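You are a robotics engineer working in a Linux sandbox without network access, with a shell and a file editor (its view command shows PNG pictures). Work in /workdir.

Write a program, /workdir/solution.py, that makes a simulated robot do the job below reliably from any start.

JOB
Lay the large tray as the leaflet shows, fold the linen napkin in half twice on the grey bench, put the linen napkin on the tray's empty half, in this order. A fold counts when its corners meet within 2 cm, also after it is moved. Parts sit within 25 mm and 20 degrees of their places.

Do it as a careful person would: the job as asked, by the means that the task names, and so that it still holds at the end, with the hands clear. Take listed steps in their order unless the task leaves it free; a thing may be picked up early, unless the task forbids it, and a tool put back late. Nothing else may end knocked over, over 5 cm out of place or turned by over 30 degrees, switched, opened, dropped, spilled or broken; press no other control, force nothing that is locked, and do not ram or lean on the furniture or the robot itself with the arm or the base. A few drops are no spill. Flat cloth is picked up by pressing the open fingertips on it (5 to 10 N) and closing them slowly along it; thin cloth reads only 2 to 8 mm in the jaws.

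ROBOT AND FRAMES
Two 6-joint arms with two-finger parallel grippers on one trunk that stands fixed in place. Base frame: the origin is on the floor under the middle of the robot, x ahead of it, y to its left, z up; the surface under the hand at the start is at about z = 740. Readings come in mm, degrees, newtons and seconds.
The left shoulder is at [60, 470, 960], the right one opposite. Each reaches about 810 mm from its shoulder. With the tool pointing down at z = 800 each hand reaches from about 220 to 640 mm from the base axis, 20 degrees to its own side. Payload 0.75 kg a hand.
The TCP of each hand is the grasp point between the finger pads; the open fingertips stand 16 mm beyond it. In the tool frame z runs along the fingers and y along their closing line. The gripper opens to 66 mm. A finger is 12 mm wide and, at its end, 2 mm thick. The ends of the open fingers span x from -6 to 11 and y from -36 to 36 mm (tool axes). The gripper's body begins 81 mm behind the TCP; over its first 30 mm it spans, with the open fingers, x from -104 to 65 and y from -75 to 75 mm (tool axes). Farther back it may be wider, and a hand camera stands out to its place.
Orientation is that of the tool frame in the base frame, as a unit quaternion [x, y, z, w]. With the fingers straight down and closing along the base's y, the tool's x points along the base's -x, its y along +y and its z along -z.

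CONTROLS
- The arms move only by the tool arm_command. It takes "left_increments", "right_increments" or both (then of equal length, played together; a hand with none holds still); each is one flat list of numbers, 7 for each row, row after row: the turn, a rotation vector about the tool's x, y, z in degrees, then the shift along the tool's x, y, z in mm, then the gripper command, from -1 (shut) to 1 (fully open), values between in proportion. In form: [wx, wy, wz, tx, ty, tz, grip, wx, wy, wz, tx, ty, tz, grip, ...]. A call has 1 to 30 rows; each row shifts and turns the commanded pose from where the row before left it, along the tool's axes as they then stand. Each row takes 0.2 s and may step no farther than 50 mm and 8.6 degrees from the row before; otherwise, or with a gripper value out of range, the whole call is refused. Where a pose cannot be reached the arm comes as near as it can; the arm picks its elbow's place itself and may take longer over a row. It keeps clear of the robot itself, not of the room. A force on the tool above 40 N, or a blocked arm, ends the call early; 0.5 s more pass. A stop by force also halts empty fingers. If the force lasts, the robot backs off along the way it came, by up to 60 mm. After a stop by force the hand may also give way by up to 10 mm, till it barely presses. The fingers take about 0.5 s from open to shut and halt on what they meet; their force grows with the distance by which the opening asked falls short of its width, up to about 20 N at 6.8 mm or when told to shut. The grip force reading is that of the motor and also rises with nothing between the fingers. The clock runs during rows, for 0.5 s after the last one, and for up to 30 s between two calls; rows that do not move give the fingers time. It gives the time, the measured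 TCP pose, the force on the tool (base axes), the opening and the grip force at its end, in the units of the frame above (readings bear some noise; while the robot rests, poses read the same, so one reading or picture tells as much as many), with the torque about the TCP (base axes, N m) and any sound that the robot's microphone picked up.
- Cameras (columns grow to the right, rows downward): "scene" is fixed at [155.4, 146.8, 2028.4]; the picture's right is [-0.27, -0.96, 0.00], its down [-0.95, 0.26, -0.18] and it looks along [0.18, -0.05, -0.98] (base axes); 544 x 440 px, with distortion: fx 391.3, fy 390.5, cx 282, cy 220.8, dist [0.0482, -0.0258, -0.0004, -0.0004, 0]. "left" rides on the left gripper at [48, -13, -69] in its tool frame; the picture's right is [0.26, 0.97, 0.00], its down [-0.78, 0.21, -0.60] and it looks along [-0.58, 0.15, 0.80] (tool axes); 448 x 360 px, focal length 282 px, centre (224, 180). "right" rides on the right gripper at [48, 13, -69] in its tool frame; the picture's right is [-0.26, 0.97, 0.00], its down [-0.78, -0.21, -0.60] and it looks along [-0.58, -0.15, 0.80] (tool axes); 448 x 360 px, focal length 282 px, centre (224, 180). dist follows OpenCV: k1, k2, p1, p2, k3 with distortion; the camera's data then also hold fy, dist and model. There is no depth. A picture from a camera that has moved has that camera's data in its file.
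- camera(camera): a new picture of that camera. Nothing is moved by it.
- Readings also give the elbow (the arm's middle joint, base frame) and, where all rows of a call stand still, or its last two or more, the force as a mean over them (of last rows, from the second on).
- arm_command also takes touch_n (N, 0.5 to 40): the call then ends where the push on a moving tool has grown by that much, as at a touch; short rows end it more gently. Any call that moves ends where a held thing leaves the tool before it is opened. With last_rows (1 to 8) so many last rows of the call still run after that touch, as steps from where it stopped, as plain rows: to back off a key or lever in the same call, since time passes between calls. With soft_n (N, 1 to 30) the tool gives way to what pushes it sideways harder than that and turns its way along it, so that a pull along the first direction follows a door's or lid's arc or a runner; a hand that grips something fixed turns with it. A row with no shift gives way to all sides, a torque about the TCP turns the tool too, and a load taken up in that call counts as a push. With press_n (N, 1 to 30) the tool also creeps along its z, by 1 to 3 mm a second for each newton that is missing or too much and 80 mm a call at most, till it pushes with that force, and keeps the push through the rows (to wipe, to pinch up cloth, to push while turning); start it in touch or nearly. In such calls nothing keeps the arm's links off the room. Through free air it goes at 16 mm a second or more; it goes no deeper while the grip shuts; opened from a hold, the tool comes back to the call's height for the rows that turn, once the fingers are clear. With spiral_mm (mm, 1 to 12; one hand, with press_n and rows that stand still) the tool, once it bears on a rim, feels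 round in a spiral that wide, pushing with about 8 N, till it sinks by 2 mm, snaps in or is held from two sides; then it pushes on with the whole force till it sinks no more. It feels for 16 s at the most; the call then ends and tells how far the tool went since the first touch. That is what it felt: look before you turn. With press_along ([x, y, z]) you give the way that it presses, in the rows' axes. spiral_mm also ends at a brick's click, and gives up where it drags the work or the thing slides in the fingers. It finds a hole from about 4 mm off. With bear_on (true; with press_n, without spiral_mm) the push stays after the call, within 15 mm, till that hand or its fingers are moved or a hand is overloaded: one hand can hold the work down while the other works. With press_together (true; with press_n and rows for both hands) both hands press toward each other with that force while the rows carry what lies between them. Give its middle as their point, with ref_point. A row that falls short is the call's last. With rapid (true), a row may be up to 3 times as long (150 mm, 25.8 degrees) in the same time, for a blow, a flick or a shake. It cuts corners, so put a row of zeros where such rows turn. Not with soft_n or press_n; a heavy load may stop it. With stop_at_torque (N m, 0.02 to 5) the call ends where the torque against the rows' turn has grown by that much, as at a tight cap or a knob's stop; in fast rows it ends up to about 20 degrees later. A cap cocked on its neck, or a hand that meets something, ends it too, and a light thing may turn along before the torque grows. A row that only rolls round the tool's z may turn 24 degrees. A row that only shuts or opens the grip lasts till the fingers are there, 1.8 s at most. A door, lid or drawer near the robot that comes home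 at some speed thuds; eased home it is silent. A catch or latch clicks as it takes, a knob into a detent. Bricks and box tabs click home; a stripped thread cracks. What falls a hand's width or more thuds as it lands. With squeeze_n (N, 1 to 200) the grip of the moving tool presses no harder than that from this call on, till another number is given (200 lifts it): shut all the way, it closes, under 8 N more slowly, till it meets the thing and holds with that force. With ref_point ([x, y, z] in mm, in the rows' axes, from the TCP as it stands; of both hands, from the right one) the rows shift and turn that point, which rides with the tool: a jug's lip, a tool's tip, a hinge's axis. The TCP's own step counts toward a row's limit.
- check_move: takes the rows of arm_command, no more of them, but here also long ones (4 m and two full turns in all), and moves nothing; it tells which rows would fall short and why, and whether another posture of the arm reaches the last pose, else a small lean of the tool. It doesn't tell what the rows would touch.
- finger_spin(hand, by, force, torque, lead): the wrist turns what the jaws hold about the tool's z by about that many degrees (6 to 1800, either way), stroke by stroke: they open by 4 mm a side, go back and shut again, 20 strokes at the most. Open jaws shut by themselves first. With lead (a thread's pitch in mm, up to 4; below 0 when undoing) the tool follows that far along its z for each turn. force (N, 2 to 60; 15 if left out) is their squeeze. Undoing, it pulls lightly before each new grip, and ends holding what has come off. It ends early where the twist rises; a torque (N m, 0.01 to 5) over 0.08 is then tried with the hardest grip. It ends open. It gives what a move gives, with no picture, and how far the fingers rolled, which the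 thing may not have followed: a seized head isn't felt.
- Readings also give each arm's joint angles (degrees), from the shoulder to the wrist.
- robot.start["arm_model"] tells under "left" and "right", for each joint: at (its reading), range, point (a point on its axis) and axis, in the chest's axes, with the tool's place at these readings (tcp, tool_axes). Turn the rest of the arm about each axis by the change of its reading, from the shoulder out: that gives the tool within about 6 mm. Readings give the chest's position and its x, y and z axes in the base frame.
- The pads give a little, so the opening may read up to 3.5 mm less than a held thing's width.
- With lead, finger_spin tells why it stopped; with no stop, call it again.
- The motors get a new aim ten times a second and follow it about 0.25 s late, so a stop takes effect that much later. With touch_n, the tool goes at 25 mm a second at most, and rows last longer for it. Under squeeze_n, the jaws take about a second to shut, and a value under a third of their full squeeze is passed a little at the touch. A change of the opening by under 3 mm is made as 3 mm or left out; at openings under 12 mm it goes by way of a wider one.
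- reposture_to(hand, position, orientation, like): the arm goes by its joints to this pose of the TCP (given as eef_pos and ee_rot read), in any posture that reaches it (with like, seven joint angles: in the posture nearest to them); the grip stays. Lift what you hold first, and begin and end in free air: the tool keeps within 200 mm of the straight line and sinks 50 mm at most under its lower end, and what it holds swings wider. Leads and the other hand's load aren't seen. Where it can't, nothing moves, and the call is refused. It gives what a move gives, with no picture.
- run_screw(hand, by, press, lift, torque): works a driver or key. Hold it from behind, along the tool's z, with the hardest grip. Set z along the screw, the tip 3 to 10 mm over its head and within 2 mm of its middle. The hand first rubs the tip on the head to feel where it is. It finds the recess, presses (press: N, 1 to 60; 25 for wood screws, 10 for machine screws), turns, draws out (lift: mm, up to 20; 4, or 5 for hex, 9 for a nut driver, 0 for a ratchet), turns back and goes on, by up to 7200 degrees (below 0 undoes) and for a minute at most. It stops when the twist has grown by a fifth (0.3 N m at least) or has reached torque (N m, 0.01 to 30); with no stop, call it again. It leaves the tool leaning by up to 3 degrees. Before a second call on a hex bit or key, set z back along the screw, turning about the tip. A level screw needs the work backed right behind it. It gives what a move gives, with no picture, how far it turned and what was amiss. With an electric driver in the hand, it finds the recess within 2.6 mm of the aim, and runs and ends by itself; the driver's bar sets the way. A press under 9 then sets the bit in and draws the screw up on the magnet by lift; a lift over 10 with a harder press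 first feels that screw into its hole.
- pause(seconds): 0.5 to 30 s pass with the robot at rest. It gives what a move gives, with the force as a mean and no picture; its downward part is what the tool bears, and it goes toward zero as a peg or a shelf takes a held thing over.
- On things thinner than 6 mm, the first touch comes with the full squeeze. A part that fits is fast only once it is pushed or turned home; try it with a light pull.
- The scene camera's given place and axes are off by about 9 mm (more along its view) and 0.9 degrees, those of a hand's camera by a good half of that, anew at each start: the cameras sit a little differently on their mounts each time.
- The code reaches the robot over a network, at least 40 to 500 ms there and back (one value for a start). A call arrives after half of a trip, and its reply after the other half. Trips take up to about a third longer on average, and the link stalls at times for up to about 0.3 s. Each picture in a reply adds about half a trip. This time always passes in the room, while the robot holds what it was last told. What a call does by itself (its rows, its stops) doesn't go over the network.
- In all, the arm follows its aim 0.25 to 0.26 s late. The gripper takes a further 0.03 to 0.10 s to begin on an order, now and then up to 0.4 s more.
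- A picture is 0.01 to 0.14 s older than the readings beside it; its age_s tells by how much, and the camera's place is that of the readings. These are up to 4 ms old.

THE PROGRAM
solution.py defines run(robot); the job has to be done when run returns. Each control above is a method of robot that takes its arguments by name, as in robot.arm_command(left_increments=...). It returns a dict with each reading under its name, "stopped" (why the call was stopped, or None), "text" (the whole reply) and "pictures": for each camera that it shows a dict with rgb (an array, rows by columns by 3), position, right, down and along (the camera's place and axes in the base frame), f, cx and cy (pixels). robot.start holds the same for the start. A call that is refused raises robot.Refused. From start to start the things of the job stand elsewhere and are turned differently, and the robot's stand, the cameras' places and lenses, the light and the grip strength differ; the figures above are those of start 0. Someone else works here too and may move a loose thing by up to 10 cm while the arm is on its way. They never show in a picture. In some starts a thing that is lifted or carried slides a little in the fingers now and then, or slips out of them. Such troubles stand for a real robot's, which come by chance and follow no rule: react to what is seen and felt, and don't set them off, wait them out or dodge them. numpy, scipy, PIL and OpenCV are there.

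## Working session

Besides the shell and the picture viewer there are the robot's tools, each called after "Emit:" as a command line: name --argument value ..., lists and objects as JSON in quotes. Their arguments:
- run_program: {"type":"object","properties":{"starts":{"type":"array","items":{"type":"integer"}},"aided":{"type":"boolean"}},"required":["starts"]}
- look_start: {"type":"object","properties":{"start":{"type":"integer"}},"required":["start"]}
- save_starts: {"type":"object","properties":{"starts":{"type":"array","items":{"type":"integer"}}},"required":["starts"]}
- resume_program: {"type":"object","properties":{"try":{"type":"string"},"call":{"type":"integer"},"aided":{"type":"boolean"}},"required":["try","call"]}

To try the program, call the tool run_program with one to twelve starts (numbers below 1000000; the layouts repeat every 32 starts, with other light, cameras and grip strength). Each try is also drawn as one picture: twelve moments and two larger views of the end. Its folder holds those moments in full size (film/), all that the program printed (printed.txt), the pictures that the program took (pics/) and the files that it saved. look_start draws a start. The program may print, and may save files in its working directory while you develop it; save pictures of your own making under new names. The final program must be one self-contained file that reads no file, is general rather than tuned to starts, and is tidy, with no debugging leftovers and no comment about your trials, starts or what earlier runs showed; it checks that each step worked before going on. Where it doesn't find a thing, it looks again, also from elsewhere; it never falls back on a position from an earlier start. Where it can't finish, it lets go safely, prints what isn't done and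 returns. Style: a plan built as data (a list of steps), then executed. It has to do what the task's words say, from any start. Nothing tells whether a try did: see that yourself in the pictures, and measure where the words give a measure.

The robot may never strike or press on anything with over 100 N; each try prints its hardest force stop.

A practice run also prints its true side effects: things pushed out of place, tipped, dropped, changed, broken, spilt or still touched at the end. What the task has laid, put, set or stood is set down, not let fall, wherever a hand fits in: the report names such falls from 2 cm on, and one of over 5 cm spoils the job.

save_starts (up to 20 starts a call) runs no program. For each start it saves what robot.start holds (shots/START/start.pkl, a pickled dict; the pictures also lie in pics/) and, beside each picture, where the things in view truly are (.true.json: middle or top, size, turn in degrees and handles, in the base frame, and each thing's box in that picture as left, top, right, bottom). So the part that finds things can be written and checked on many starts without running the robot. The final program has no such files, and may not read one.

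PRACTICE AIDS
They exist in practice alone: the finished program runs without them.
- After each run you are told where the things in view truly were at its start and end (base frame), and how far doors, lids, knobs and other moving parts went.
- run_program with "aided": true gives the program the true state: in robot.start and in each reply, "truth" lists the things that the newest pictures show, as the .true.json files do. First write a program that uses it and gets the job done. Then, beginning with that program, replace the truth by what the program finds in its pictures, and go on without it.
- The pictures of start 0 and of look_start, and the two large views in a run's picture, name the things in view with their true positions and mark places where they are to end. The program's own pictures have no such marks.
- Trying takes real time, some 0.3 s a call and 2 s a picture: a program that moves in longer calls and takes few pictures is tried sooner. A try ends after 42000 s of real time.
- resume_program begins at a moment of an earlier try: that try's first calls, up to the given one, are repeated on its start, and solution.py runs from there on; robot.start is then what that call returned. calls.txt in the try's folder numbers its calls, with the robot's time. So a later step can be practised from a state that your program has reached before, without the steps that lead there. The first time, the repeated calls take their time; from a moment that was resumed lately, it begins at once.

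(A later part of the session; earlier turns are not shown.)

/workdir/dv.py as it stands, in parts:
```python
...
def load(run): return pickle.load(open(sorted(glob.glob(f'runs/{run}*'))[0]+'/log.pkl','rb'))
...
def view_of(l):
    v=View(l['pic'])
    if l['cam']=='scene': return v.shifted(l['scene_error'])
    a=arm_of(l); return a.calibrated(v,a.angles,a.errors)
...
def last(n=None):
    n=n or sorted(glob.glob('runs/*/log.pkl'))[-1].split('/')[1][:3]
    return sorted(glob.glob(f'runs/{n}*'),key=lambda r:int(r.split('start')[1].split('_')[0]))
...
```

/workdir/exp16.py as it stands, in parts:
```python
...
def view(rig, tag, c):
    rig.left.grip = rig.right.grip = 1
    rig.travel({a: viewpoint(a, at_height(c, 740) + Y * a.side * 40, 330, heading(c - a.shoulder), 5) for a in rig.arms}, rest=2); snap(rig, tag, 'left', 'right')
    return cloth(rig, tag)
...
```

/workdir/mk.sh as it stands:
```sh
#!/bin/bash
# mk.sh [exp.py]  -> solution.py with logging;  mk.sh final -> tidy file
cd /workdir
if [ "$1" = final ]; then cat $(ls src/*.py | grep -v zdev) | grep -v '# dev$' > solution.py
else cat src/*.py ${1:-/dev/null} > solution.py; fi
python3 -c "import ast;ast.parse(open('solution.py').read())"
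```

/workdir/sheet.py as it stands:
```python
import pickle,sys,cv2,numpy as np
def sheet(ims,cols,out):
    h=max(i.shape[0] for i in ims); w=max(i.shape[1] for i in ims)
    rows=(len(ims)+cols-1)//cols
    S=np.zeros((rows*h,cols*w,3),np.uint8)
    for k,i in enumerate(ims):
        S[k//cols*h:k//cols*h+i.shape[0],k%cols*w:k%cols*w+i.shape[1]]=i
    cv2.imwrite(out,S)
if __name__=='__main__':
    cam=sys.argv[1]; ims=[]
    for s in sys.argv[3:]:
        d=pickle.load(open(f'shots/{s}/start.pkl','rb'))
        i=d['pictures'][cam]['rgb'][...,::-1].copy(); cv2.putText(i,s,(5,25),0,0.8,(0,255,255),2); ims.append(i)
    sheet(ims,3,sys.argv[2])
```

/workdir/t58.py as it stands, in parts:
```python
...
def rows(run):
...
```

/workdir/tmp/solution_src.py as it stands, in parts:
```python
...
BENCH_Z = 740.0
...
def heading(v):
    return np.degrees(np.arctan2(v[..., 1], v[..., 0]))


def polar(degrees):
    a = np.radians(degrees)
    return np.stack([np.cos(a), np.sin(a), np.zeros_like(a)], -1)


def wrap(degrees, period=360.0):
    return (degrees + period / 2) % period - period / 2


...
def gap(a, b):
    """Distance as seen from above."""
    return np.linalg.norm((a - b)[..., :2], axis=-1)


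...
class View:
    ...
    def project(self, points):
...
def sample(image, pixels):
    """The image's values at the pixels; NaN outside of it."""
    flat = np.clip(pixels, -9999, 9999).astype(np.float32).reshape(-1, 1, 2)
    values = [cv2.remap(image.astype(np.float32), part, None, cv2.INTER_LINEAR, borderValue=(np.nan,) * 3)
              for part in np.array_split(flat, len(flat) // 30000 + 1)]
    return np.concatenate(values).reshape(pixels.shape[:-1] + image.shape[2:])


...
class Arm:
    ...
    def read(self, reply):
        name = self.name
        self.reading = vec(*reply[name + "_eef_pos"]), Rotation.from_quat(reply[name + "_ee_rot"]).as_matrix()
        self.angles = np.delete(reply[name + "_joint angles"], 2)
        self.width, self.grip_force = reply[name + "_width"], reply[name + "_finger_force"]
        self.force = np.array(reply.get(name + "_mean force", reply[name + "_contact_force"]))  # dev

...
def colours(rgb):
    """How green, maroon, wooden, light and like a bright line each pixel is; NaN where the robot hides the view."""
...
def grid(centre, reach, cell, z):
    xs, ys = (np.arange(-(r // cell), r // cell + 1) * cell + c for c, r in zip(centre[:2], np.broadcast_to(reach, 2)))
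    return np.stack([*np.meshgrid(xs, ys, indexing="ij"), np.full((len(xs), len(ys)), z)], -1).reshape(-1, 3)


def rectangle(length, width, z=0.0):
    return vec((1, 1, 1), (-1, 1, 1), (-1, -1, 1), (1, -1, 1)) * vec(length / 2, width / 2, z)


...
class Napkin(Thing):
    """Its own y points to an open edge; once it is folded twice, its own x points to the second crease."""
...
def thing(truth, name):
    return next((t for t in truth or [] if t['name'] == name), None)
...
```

```bash
cd /workdir && ./mk.sh && python3 t58.py 053 | cut -c1-200
cat src/b_see.py
```

```text
320 w+1 F1  15   5 | w [5.5, 2.1] [2.0, 2.1] [2.0, 2.1] z[2.5, 1.7] | bo,bi,ti rel to: [  1, -2] [  3,-19] [ -2, -4] = 19 seen 4 
321 w+1 F1   0  -5 | w [2.0, 2.1] [2.0, 2.1] [2.0, 2.0] z[1.7, 2.8] | bo,bi,ti rel to: [ -6,  5] [  2, -7] [  3,  3] = 14 seen 4 
322 w+1 F1   8   6 | w [5.8, 6.1] [1.9, 2.2] [1.9, 2.2] z[2.9, 2.0] | bo,bi,ti rel to: [ -2,  5] [ -3, -7] [  8, -7] = 16 seen 18 
323 w+1 F1   4  -4 | w [2.0, 2.3] [2.0, 2.0] [2.0, 2.0] z[2.5, 2.1] | bo,bi,ti rel to: [ -6,  7] [  1, -7] [  4,  3] = 16 seen 3 
324 w-1 F1  -5  -1 | w [1.9, 2.1] [1.9, 2.1] [1.9, 2.1] z[2.0, 2.8] | bo,bi,ti rel to: [ -2,  8] [ 12, -1] [ -1,  6] = 17 seen 20 
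325 w+1 F1   7   0 | w [2.0, 6.5] [2.0, 2.2] [2.0, 2.0] z[2.6, 2.9] | bo,bi,ti rel to: [ -3,  2] [  2,-11] [ -4,  3] = 15 seen 7 
326 w-1 F1  -3 -14 | w [2.0, 2.0] [1.9, 2.0] [1.9, 1.9] z[2.4, 2.7] | bo,bi,ti rel to: [-11, -3] [-10,  6] [  6,  3] = 18 seen 18 
327 w-1 F1 -13  -9 | w [2.0, 2.2] [2.2, 2.0] [2.2, 2.0] z[2.3, 2.2] | bo,bi,ti rel to: [ 16, -5] [ 22, -4] [ -4, 13] = 31 seen 17 
332 w-1 F1   4   6 | w [1.9, 2.2] [1.9, 2.2] [1.9, 2.2] z[2.8, 3.0] | bo,bi,ti rel to: [  6, -2] [  6,-11] [ -5,  1] = 16 seen 6 
333 w-1 F1   1   3 | w [1.9, 2.1] [1.9, 2.1] [1.9, 2.1] z[2.7, 2.3] | bo,bi,ti rel to: [ -7,  7] [ 11,-12] [  3, -2] = 26 seen 29 
334 w+1 F1  13   1 | w [1.9, 2.2] [1.9, 2.2] [1.9, 2.2] z[2.4, 2.4] | bo,bi,ti rel to: [ -4, -1] [  6,-21] [ -1, -1] = 22 seen 23 


# Reading pictures

def ramp(values, low, high):
    return np.clip((values - low) / (high - low), 0, 1)


def closed(image, size):
    """The image with its dark gaps filled where they are narrower than size pixels."""
    disc = cv2.getStructuringElement(cv2.MORPH_ELLIPSE, (size, size))
    return cv2.morphologyEx(image.astype(np.float32), cv2.MORPH_CLOSE, disc)


def colours(rgb):
    """How green, maroon, wooden, light and like a bright line each pixel is; NaN where the robot hides the view."""
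    level = np.log(cv2.GaussianBlur(rgb, (0, 0), 0.6) + 4)
    light, tint = level.mean(2), level[..., ::2] - level[..., 1:2]
    plain = (np.linalg.norm(tint, axis=2) < 0.2) & (light > 4.4)
    plain |= not plain.any()
    red, blue = np.moveaxis(tint - np.median(tint[plain], axis=0), 2, 0)
    hidden = ndimage.binary_opening((light < 4.0) & (np.hypot(red, blue) < 0.16), iterations=2)
    unstriped, lines = closed(light, 11), light + closed(-light, 11)
    maps = {"green": ramp(-red - 0.4 * blue, 0.1, 0.3), "maroon": ramp(red, 0.15, 0.35) * ramp(blue, -0.15, 0),
            "wood": ramp(red - 0.5 * blue, 0.15, 0.35), "light": light * 4, "line": ramp(lines, 0.02, 0.1),
            "cloth": np.maximum(unstriped, np.percentile(light[plain], 15)) * 4}
    maps["glaze"] = maps["light"] * (closed(maps["green"], 9) > 0.5)
    hidden = ndimage.binary_dilation(hidden, iterations=2)
    return {name: np.where(hidden, np.nan, values) for name, values in maps.items()}


def grid(centre, reach, cell, z):
    xs, ys = (np.arange(-(r // cell), r // cell + 1) * cell + c for c, r in zip(centre[:2], np.broadcast_to(reach, 2)))
    return np.stack([*np.meshgrid(xs, ys, indexing="ij"), np.full((len(xs), len(ys)), z)], -1).reshape(-1, 3)


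def rectangle(length, width, z=0.0):
    return vec((1, 1, 1), (-1, 1, 1), (-1, -1, 1), (1, -1, 1)) * vec(length / 2, width / 2, z)


def sides(corners, count, face=Z):
    """Points on the sides of a polygon that runs counter-clockwise round its face, and the ways out of it there."""
    ends = np.roll(corners, -1, axis=0)
    t = (np.arange(count)[:, None] + 0.5) / count
    points = corners[:, None] * (1 - t) + ends[:, None] * t
    return points.reshape(-1, 3), np.repeat(np.cross(unit(ends - corners), face), count, axis=0)


def circle(radius, z):
    out = polar(np.arange(0, 360, 10.0))
    return out * radius + Z * z, out


def contrast(view, colour, insides, outsides):
    """By how much, from -1 to 1, the colour is stronger at the first points than at the second."""
    inside, outside = (sample(view.colours[colour], view.project(points)) for points in (insides, outsides))
    return np.nan_to_num(np.clip(inside - outside, -1, 1))


def fit(view, edges, places, yaws, step, slop):
    """Score, place and heading with which edges, given as (points, ways out, colour, weight), match the view best."""
    def score(places, yaw, depth):
        total = 0
        for points, outs, colour, weight in edges:
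            shifts = (0, -depth - 6) if colour == "line" else (-depth, depth)
            ends = (places[:, None] + (points + outs * shift) @ spin(Z, yaw).T for shift in shifts)
            total += weight * contrast(view, colour, *ends).mean(1)
        return total / sum(abs(edge[3]) for edge in edges)

    def best(places, yaws, depth):
        scores = np.array([score(places, yaw, depth) for yaw in yaws])
        yaw, place = np.unravel_index(scores.argmax(), scores.shape)
        return scores.max(), places[place], yaws[yaw]

    places = places[np.isfinite(sample(view.rgb, view.project(places[:, None] + edges[0][0][::4]))[..., 0]).any(1)]
    if not len(places):
        return 0.0, None, None
    _, place, yaw = best(places, yaws, step)
    pixel, turns = np.linalg.norm(place - view.origin) / view.lens[0, 0], np.ptp(yaws[:2]) * vec(0, -1, 1, -2, 2)
    for scale in 0.5 ** np.arange(1, 5):
        _, place, yaw = best(grid(place, 2.1 * step * scale, step * scale, place[2]),
                             np.unique(yaw + turns * scale), max(step * scale, 0.8 * pixel, slop / 2))
    return score(place[None], yaw, max(slop, 1.5 * pixel))[0], place, yaw


class Trace:
    """Where, within reach pixels of an outline, the brightness falls most steeply from its left to its right."""

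    def __init__(self, view, brightness, points, tangents, reach):
        pixels = view.project(points)
        ahead = unit(view.project(points + tangents) - pixels + 1e-9)
        self.normals = np.stack([-ahead[:, 1], ahead[:, 0]], 1)
        offsets = np.arange(-reach - 1, reach + 1.01, 0.25)
        profile = sample(brightness, pixels[:, None] + offsets[:, None] * self.normals[:, None])
        fall = np.nan_to_num((profile[:, :-8] - profile[:, 8:]) / np.nan_to_num(profile).max(1, keepdims=True).clip(1))
        peak = fall.argmax(1)
        self.pixels = pixels + offsets[4:-4][peak, None] * self.normals
        self.good = (fall.max(1) > 0.065) & (peak > 0) & (peak < fall.shape[1] - 1)

    def misfit(self, view, points):
        return ((view.project(points) - self.pixels) * self.normals).sum(1)[self.good]


def register(view, brightness, points, tangents, reach, play=(20, 20, 20, 2, 2, 2)):
    """The view, moved by about play till an outline up to reach mm off lies on its edges, and their trace."""
    change, reach = np.zeros(6), reach * view.lens[0, 0] / np.linalg.norm(points.mean(0) - view.origin)
    for pixels in (max(4, reach), max(4, reach / 2), max(3, reach / 4), 2):
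        trace = Trace(view.shifted(change), brightness, points, tangents, pixels)
        change = least_squares(lambda x: np.r_[trace.misfit(view.shifted(x), points), x / play],
                               change, loss="soft_l1", f_scale=0.4).x
    trace.good[trace.good] = np.abs(trace.misfit(view.shifted(change), points)) < 1.2
    return view.shifted(change), trace
```

```bash
cd /workdir && cat > t65.py <<'E'
from t58 import *
R=[r for run in ('039','040','041','046','053') for r in rows(run) if r['spread']<40]
pickle.dump(R,open('tmp/R.pkl','wb'))
E
python3 t65.py; cat > t66.py <<'E'
import pickle,numpy as np
np.set_printoptions(precision=1,suppress=True,linewidth=200); A=np.array
R=pickle.load(open('tmp/R.pkl','rb'))
def f1(r):
    l,rt=r['f1']; far,near=(l,rt) if r['w1']>0 else (rt,l)
    return far[0],near[0],(far[1]+near[1])/2*r['w1']
F=A([f1(r) for r in R]); P=A([r['pts'] for r in R]); w=A([r['w1'] for r in R]); run=A([r['run'] for r in R])
for k in (1,-1):
    m=(w==k)&(run!='046'); print('w',k,m.sum(),'far near lat',F[m].mean(0),F[m].std(0))
for sel,name in ((np.isin(run,['046','053']),'new insets'),(~np.isin(run,['046','053']),'old')):
    X=np.c_[np.ones(sel.sum()),F[sel]]
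    print(name,sel.sum())
    for i,n in enumerate(('bo','bi','ti')):
        for a in (0,1):
            c=np.linalg.lstsq(X,P[sel,i,a],rcond=None)[0]; print(' ',n,'xy'[a],c.round(2).tolist(),'res',(P[sel,i,a]-X@c).std().round(1))
print('lat on far-near',np.polyfit(F[:,0]-F[:,1],F[:,2],1))
E
python3 t66.py
```

```text
w 1 23 far near lat [ 4.1 -0.3  0.3] [5.3 4.2 2.1]
w -1 20 far near lat [-3.7 -3.1 -1. ] [4.9 4.5 2. ]
new insets 22
  bo x [-1.6, -0.08, 0.09, -0.34] res 5.7
  bo y [2.36, -0.06, 0.14, -0.97] res 4.5
  bi x [5.18, -0.35, 0.32, -2.27] res 5.1
  bi y [-5.91, -0.86, 0.13, -0.35] res 3.1
  ti x [2.72, -0.16, 0.18, 0.54] res 3.0
  ti y [0.36, -0.02, -0.96, 0.16] res 1.9
old 32
  bo x [-3.88, -0.01, 0.09, 0.13] res 5.8
  bo y [3.06, 0.11, -0.57, -1.06] res 6.8
  bi x [2.3, -0.49, 0.07, -1.59] res 5.0
  bi y [-5.51, -0.46, -0.66, -0.58] res 7.1
  ti x [1.42, -0.01, -0.03, 1.44] res 3.0
  ti y [0.79, -0.07, -0.96, -0.34] res 2.3
lat on far-near [-0.2  0.1]
```

```bash
cd /workdir && cat dv.py && python3 - <<'E'
import re,glob,numpy as np
from scipy.spatial.distance import pdist
o=[]
for r in sorted(glob.glob('runs/0[345]*_start*')):
    try: N=open(r+'/notes.txt').read().split('\n')
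    except: continue
    k=next((i for i,l in enumerate(N) if l.startswith('plan fold')),None)
    if k is None: continue
    c=[l for l in N[:k] if l.startswith('corners')]
    if not c: continue
    P=np.array(eval(c[-1][8:c[-1].index(']]')+2])); d=pdist(P)-np.array([280,396,280,280,396,280])
    if abs(d).max()<100: o.append((round(d.min(),1),round(d.max(),1),r[5:]))
o.sort(); print(len(o),o[:8],np.median([x[0] for x in o]))
E
```

```text
import glob,sys,time
src=''.join(open(f).read() for f in sorted(glob.glob('src/*.py')))
src=src.replace('__CAL__','{}').replace('__STATE__','None')
exec(compile(src,'solution_src','exec'))
open('tmp/solution_src.py','w').write(src)
from sheet import sheet
def load(run): return pickle.load(open(sorted(glob.glob(f'runs/{run}*'))[0]+'/log.pkl','rb'))
def arm_of(l,name=None):
    a=Arm.__new__(Arm); a.__dict__.update(l['arms'][name or l['cam']]); return a
def view_of(l):
    v=View(l['pic'])
    if l['cam']=='scene': return v.shifted(l['scene_error'])
    a=arm_of(l); return a.calibrated(v,a.angles,a.errors)
def canvas(v,sc=1):
    return cv2.resize(v.rgb[...,::-1].astype(np.uint8),None,fx=sc,fy=sc,interpolation=cv2.INTER_CUBIC)
def dots(im,px,col=(0,0,255),sc=1,r=1):
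    for p in np.reshape(px,(-1,2)):
        if np.all(np.abs(p)<3000): cv2.circle(im,tuple(np.int32(((p+.5)*sc-.5)*16)),int(r*16),col,-1,cv2.LINE_AA,4)
def last(n=None):
    n=n or sorted(glob.glob('runs/*/log.pkl'))[-1].split('/')[1][:3]
    return sorted(glob.glob(f'runs/{n}*'),key=lambda r:int(r.split('start')[1].split('_')[0]))
def logs(n=None): return [(r.split('start')[1],pickle.load(open(r+'/log.pkl','rb'))) for r in last(n) if glob.glob(r+'/log.pkl')]
def tile(l,sc,label=''):
    im=l['pic']['rgb'][...,::-1].copy()
    im=cv2.rotate(im,cv2.ROTATE_180) if l['cam']!='scene' else cv2.resize(im,(448,360),interpolation=cv2.INTER_AREA)
    im=cv2.resize(im,None,fx=sc,fy=sc,interpolation=cv2.INTER_AREA if sc<1 else cv2.INTER_CUBIC)
    cv2.putText(im,f"{label} {l['cam'][0]} {l['tag']}",(4,14),0,0.45,(0,255,255),1,cv2.LINE_AA); return im
161 [(np.float64(-2.5), np.float64(0.5), '036_start98'), (np.float64(-1.8), np.float64(0.9), '032_start1'), (np.float64(-1.7), np.float64(-0.1), '041_start265'), (np.float64(-1.7), np.float64(0.5), '036_start111'), (np.float64(-1.5), np.float64(0.0), '031_start41'), (np.float64(-1.5), np.float64(0.0), '037_start139'), (np.float64(-1.5), np.float64(0.4), '046_start294'), (np.float64(-1.5), np.float64(0.6), '046_start299')] -0.6
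```

```bash
cd /workdir && cat > t67a.py <<'E'
from dv import *
out=[]
for run in ('035','036','037','038','039','040','041','046','053'):
    for r in last(run):
        if not glob.glob(r+'/log.pkl'): continue
        L=pickle.load(open(r+'/log.pkl','rb'))
        for i,l in enumerate(L):
            n=thing(l['truth'],'linen napkin')
            if l['cam']=='scene' and n and (l['tag']=='survey' or (r.endswith('053_start335') and i>50)):
                out.append((r[5:]+f':{i}',dict(cam='scene',pic=l['pic'],scene_error=l['scene_error']),n,thing(L[0]['truth'],'linen napkin')))
pickle.dump(out,open('tmp/scenes.pkl','wb')); print(len(out))
E
python3 t67a.py; cat > t67.py <<'E'
from dv import *
S=pickle.load(open('tmp/scenes.pkl','rb'))
def extremes(self, view, share=0.5):
    points = grid(self.centre, 260, 2.0, BENCH_Z).reshape(261, 261, 3)
    light = sample(view.colours["cloth"], view.project(points))
    dull, white = np.nanpercentile(light, (50, 92))
    parts = ndimage.label(ndimage.binary_opening(light > dull + (white - dull) * share, iterations=3))[0]
    self.mask = parts == np.bincount(parts.ravel(), parts.ravel() > 0).argmax()
    cloth = points[self.mask]
    quads = cloth[np.argmax(polar(self.yaw + np.arange(15, 76, 10)[:, None] + np.arange(0, 360, 90)) @ cloth.T, axis=2)]
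    return max(quads, key=lambda quad: np.cross(quad[2] - quad[0], quad[3] - quad[1])[2])
for share in (0.5,0.6,0.7):
  E=[]; ims=[]
  for name,l,n,n0 in S:
    v=view_of(l); nap=Napkin(); c0=A(n0['own_corners']); nap.centre=c0.mean(0); nap.yaw=wrap(heading(c0[1]-c0[0]),90)
    q=extremes(nap,v,share); c=A(n['own_corners'])
    e=gap(q[:,None],c).min(1); d=pdist(q)-pdist(rectangle(280,280))
    E.append((e.max(),d.min(),d.max()))
    if e.max()>12 or '335' in name: print(share,name,e.round(),d.round())
  print(share,np.percentile(E,(0,10,50,90,100),axis=0).T)
E
python3 t67.py
```

```text
100
0.5 035_start3:13 [  9.  19. 122.  11.] [-10.  78. -10. 106. -11.  23.]
0.5 035_start7:13 [13. 10.  1.  9.] [ -8. -11.  -8.  -8. -11.  -8.]
0.5 035_start15:13 [  9.   5. 139.   9.] [  -7.  -87.   -6.   25.  -11. -142.]
0.5 036_start103:13 [14. 10.  3.  7.] [ -8. -13.  -9.  -7.  -9.  -8.]
0.5 036_start104:13 [  7.   9. 149.   3.] [ -8. 142.  -8. 116. -11. 115.]
0.5 036_start106:13 [ 5.  7. 49.  6.] [ -7.  43.  -7.  45. -10.  20.]
0.5 037_start131:13 [13.  7.  5.  9.] [ -8. -12. -12.  -6. -11.  -8.]
0.5 037_start135:13 [12.  9.  1.  8.] [ -8. -11.  -8.  -8. -11.  -8.]
0.5 037_start136:13 [  7.  11. 140.   3.] [ -8. 132.  -8. 111. -12. 100.]
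0.5 037_start143:13 [ 9. 17.  5.  9.] [ -7.  -9.  -8. -18. -19.  -7.]
0.5 038_start164:13 [  8.   3. 106.  14.] [ -7. -93.  -7. -23. -10. -93.]
0.5 038_start167:13 [14.  9.  1.  9.] [ -8. -12. -10.  -6.  -9.  -8.]
0.5 039_start195:13 [14. 11.  5.  9.] [-10.  -8.  -4. -10. -13.  -6.]
0.5 039_start196:13 [ 2. 75. 10.  8.] [-76.  -8.  -6.   7. -51.  -6.]
0.5 039_start199:13 [20. 10.  3.  8.] [ -6.   2.  12.  -7.  -9. -10.]
0.5 039_start201:13 [ 0.  9. 12. 10.] [ -8. -10.  -8.  -6. -10.  -6.]
0.5 040_start231:13 [20.  9.  3.  8.] [-10.  -3.  11. -10. -11. -10.]
0.5 041_start257:13 [  8.   5. 110.   8.] [ -6. 104. -10.  80.  -9.  87.]
0.5 041_start259:13 [  9.   7. 121.   6.] [-10.  86.  -8. 114. -11.  24.]
0.5 041_start260:13 [ 9.  3.  9. 14.] [ -9. -10.  -9.  -5. -12.  -7.]
0.5 046_start291:13 [  9.   7. 103.   7.] [ -8.  76.  -8. 104.  -8.  19.]
0.5 046_start292:13 [ 7.  3. 12. 14.] [ -7. -12.  -9.  -7. -10.  -7.]
0.5 046_start295:13 [15. 10.  1.  9.] [-10. -12.  -7.  -8. -11.  -8.]
0.5 046_start297:13 [ 0. 93. 10.  7.] [  7.  -7.  -6. -93. -66.  -6.]
0.5 053_start327:13 [14. 10.  1.  9.] [ -8. -12. -10.  -8. -11.  -8.]
0.5 053_start335:13 [ 9.  5.  8. 11.] [ -7. -10.  -7.  -7. -10.  -7.]
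0.5 053_start335:55 [ 3.  8.  7. 10.] [ -45.  -90.  -86. -122.  -89.   -9.]
0.5 053_start335:62 [ 3.  8.  7. 10.] [ -45.  -90.  -86. -122.  -89.   -9.]
0.5 [[   7.1    8.1   10.    51.4  149.2]
 [-141.6  -13.5  -11.7   -9.8   -7.8]
 [  -9.3   -7.5   -5.6    7.7  142.2]]
0.6 035_start3:13 [  9.  20. 116.  11.] [-12.  73. -12. 100. -14.  21.]
0.6 035_start7:13 [14.  9.  3.  9.] [-10. -13. -10.  -8. -12. -10.]
0.6 035_start9:13 [ 2. 13. 12.  7.] [-10. -12.  -8. -11. -15.  -8.]
0.6 035_start15:13 [  9.   7. 139.   9.] [  -9.  -90.   -8.   24.  -13. -144.]
0.6 036_start98:13 [12.  9.  3.  7.] [-12. -14. -10. -10. -14.  -8.]
0.6 036_start100:13 [ 9.  4. 10. 12.] [ -9. -12.  -7.  -9. -13.  -9.]
0.6 036_start103:13 [16. 10.  3.  9.] [-10. -15.  -9.  -7. -11. -10.]
0.6 036_start104:13 [ 7. 12.  7.  3.] [-10. -11.  -8. -10. -14.  -8.]
0.6 036_start105:13 [ 2. 12. 13.  7.] [-10. -13.  -8. -11. -13.  -9.]
0.6 037_start131:13 [13.  7.  7.  9.] [-10. -17. -14.  -8. -13. -10.]
0.6 037_start132:13 [ 9.  4. 10. 14.] [ -9. -12.  -9.  -9. -13.  -7.]
0.6 037_start135:13 [12.  9.  3.  9.] [ -8. -12. -10.  -8. -12. -10.]
0.6 037_start136:13 [ 7. 12.  8.  3.] [-10.  -9.  -8.  -8. -14.  -8.]
0.6 037_start143:13 [ 9. 17.  7.  9.] [ -9. -12. -10. -18. -20.  -9.]
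0.6 038_start164:13 [  9.   4. 106.  14.] [ -9. -95.  -9. -25. -12. -93.]
0.6 038_start167:13 [14. 10.  1.  9.] [ -8. -12. -10.  -8. -11.  -8.]
0.6 039_start195:13 [15. 11.  5. 11.] [-14. -11.  -8. -10. -15.  -6.]
0.6 039_start196:13 [ 2. 74. 12. 10.] [-76. -10.  -6.   3. -54.  -8.]
0.6 039_start199:13 [18. 11.  3.  9.] [-13.  -7.   3. -10. -13. -10.]
0.6 039_start201:13 [ 0. 10. 12. 10.] [ -8. -10.  -8.  -8. -11.  -6.]
0.6 040_start226:13 [12.  7.  5.  6.] [-12. -15.  -8.  -8. -11. -10.]
0.6 040_start228:13 [ 9.  4. 12. 14.] [ -9. -13.  -9.  -9. -13.  -9.]
0.6 040_start231:13 [16.  9.  3. 10.] [-14. -16. -11. -10. -15. -10.]
0.6 040_start233:13 [ 2. 10. 12.  9.] [-10. -11.  -8.  -8. -13.  -8.]
0.6 041_start259:13 [13.  8.  5.  9.] [-10. -14. -12.  -8. -13.  -8.]
0.6 041_start260:13 [11.  4. 13. 14.] [-11. -14.  -9.  -7. -13. -11.]
0.6 041_start263:13 [14.  9.  3.  7.] [-10. -13.  -9.  -8. -11.  -8.]
0.6 046_start292:13 [ 9.  3. 12. 14.] [ -9. -13.  -9.  -7. -12.  -9.]
0.6 046_start294:13 [ 5.  9. 13.  9.] [-10. -13.  -9.  -7. -12.  -9.]
0.6 046_start295:13 [16. 10.  1. 10.] [-10. -13. -10.  -8. -12. -10.]
0.6 046_start297:13 [ 2. 93. 10.  9.] [  7.  -9. -10. -93. -67.  -6.]
0.6 053_start320:13 [11.  7.  8. 12.] [-12. -15. -12. -10. -16. -11.]
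0.6 053_start324:13 [ 9.  4. 10. 12.] [ -9. -12.  -7.  -9. -13.  -9.]
0.6 053_start327:13 [14.  9.  1.  9.] [-10. -12. -10.  -8. -12.  -8.]
0.6 053_start335:13 [ 9.  5.  8. 11.] [-10. -12.  -9.  -8. -12.  -7.]
0.6 053_start335:55 [3. 6. 9. 9.] [ -48.  -91.  -85. -120.  -91.  -14.]
0.6 053_start335:62 [3. 6. 9. 9.] [ -48.  -91.  -85. -120.  -91.  -14.]
0.6 [[   7.4    8.9   10.4   15.3  139. ]
 [-143.6  -16.3  -13.5  -11.8  -10.6]
 [ -13.6   -9.5   -7.5   -5.6  100. ]]
0.7 035_start3:13 [15. 21. 25.  9.] [-14. -17. -18.  -4. -17. -12.]
0.7 035_start5:13 [ 9. 12.  9.  6.] [-12. -16. -10. -14. -16. -12.]
0.7 035_start7:13 [16.  9.  3. 11.] [-12. -16. -13. -10. -15.  -9.]
0.7 035_start9:13 [ 2. 13. 12.  9.] [-10. -12. -10. -11. -16.  -8.]
0.7 035_start15:13 [ 13.   7. 139.  11.] [ -13.  -91.   -9.   24.  -15. -143.]
0.7 036_start96:13 [13.  7.  8. 11.] [-13. -15.  -9. -10. -15.  -9.]
0.7 036_start98:13 [12.  9.  5.  7.] [-12. -15. -10. -10. -14. -10.]
0.7 036_start100:13 [10.  4. 10. 14.] [-11. -15. -11.  -9. -15.  -9.]
0.7 036_start103:13 [16. 11.  3.  9.] [-12. -15.  -9. -10. -13. -10.]
0.7 036_start104:13 [10. 12.  7.  5.] [-12. -14. -12. -10. -15.  -8.]
0.7 036_start105:13 [ 2. 14. 13.  9.] [-12. -13. -10. -13. -17.  -8.]
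0.7 037_start129:13 [12.  8.  8. 10.] [-14. -18. -14. -10. -16. -12.]
0.7 037_start131:13 [17.  9.  9.  9.] [-11. -21. -18. -10. -14. -10.]
0.7 037_start132:13 [ 8.  4. 12. 14.] [ -9. -15. -11.  -9. -15. -11.]
0.7 037_start133:13 [ 9. 13.  9.  5.] [-14. -15. -10. -12. -16. -10.]
0.7 037_start134:13 [ 6. 11. 14. 11.] [-12. -18. -14. -14. -19. -14.]
0.7 037_start135:13 [14. 11.  3. 10.] [-10. -15. -10. -12. -15. -12.]
0.7 037_start136:13 [10. 12.  9.  5.] [-12. -15. -12. -10. -15. -10.]
0.7 037_start143:13 [11. 17.  8. 11.] [-11. -15. -11. -20. -21.  -9.]
0.7 038_start160:13 [ 9.  5.  8. 12.] [ -8. -13. -12.  -7. -13. -11.]
0.7 038_start162:13 [12.  9.  7.  9.] [-12. -16. -12. -10. -15. -12.]
0.7 038_start164:13 [  9.   6. 106.  16.] [-11. -95. -11. -26. -16. -95.]
0.7 038_start166:13 [ 7.  9. 13. 11.] [-11. -15.  -9.  -9. -15. -11.]
0.7 038_start167:13 [16.  9.  1. 10.] [-12. -15. -10. -10. -14. -10.]
0.7 039_start194:13 [12.  8.  7.  9.] [-14. -16. -12.  -8. -15. -12.]
0.7 039_start195:13 [15. 13.  7. 13.] [-16. -15. -12. -14. -20.  -8.]
0.7 039_start196:13 [ 3. 74. 12. 10.] [-76. -11. -10.   3. -54.  -6.]
0.7 039_start199:13 [16. 11.  3. 10.] [-12. -16. -10. -12. -15. -12.]
0.7 039_start201:13 [ 0. 10. 12.  9.] [ -8. -10.  -8.  -8. -13.  -8.]
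0.7 039_start207:13 [11.  7.  8. 13.] [-12. -15. -13. -10. -16.  -9.]
0.7 040_start226:13 [13.  9.  5.  7.] [-12. -16. -12. -10. -14. -10.]
0.7 040_start227:13 [15. 11. 13.  9.] [-14. -22. -18. -14. -17. -10.]
0.7 040_start228:13 [ 8.  4. 12. 14.] [ -9. -15. -11.  -9. -15. -11.]
0.7 040_start229:13 [ 7. 12. 11.  7.] [-10. -15. -12. -12. -16. -12.]
0.7 040_start231:13 [17. 11.  7. 10.] [-14. -20. -12. -11. -16. -16.]
0.7 040_start233:13 [ 3. 13. 12.  9.] [-12. -13. -10. -11. -16.  -8.]
0.7 041_start257:13 [12.  7.  7.  8.] [-12. -16. -11.  -8. -12. -10.]
0.7 041_start259:13 [17.  9.  7.  9.] [-12. -18. -18. -10. -15.  -8.]
0.7 041_start260:13 [10.  6. 12. 16.] [-13. -16. -13.  -9. -17. -11.]
0.7 041_start263:13 [14.  9.  3.  9.] [-12. -15. -10. -10. -14. -10.]
0.7 041_start264:13 [ 8. 12.  9.  5.] [-11. -13.  -8. -12. -15. -10.]
0.7 041_start265:13 [ 3. 10. 12.  6.] [-10. -13.  -8.  -8. -13. -10.]
0.7 046_start291:13 [15.  9.  7.  9.] [-12. -17. -16.  -8. -14.  -8.]
0.7 046_start292:13 [ 9.  4. 12. 14.] [ -9. -13.  -9.  -9. -13.  -9.]
0.7 046_start293:13 [ 9. 12.  9.  6.] [-10. -15. -12. -12. -16. -12.]
0.7 046_start295:13 [16. 11.  1. 11.] [-12. -15. -12. -12. -16. -10.]
0.7 046_start297:13 [ 3. 92. 12.  8.] [  2. -13. -10. -93. -69. -10.]
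0.7 046_start299:13 [12. 10.  6.  7.] [-13. -16.  -9. -11. -14.  -9.]
0.7 053_start320:13 [11.  7.  9. 12.] [-12. -18. -14.  -9. -16. -13.]
0.7 053_start322:13 [12.  9.  5.  7.] [-12. -15. -10. -10. -14. -10.]
0.7 053_start323:13 [19. 37. 15.  8.] [-37. -28. -22. -12. -33. -14.]
0.7 053_start324:13 [ 8.  4. 10. 14.] [ -9. -13. -11.  -9. -15.  -9.]
0.7 053_start326:13 [ 7. 10. 14. 11.] [-14. -18. -11. -12. -16. -12.]
0.7 053_start327:13 [14. 11.  3.  9.] [-10. -13. -10. -10. -13. -10.]
0.7 053_start335:13 [ 9.  7.  8. 11.] [ -9. -12.  -9. -10. -13.  -7.]
0.7 053_start335:55 [ 5.  8. 10. 10.] [ -49.  -94.  -86. -124.  -93.  -14.]
0.7 053_start335:62 [ 5.  8. 10. 10.] [ -49.  -94.  -86. -124.  -93.  -14.]
0.7 [[   7.6    9.5   12.1   16.2  139. ]
 [-143.5  -20.5  -15.   -13.5  -12.3]
 [ -13.6   -9.7   -9.4   -7.5   23.6]]
```

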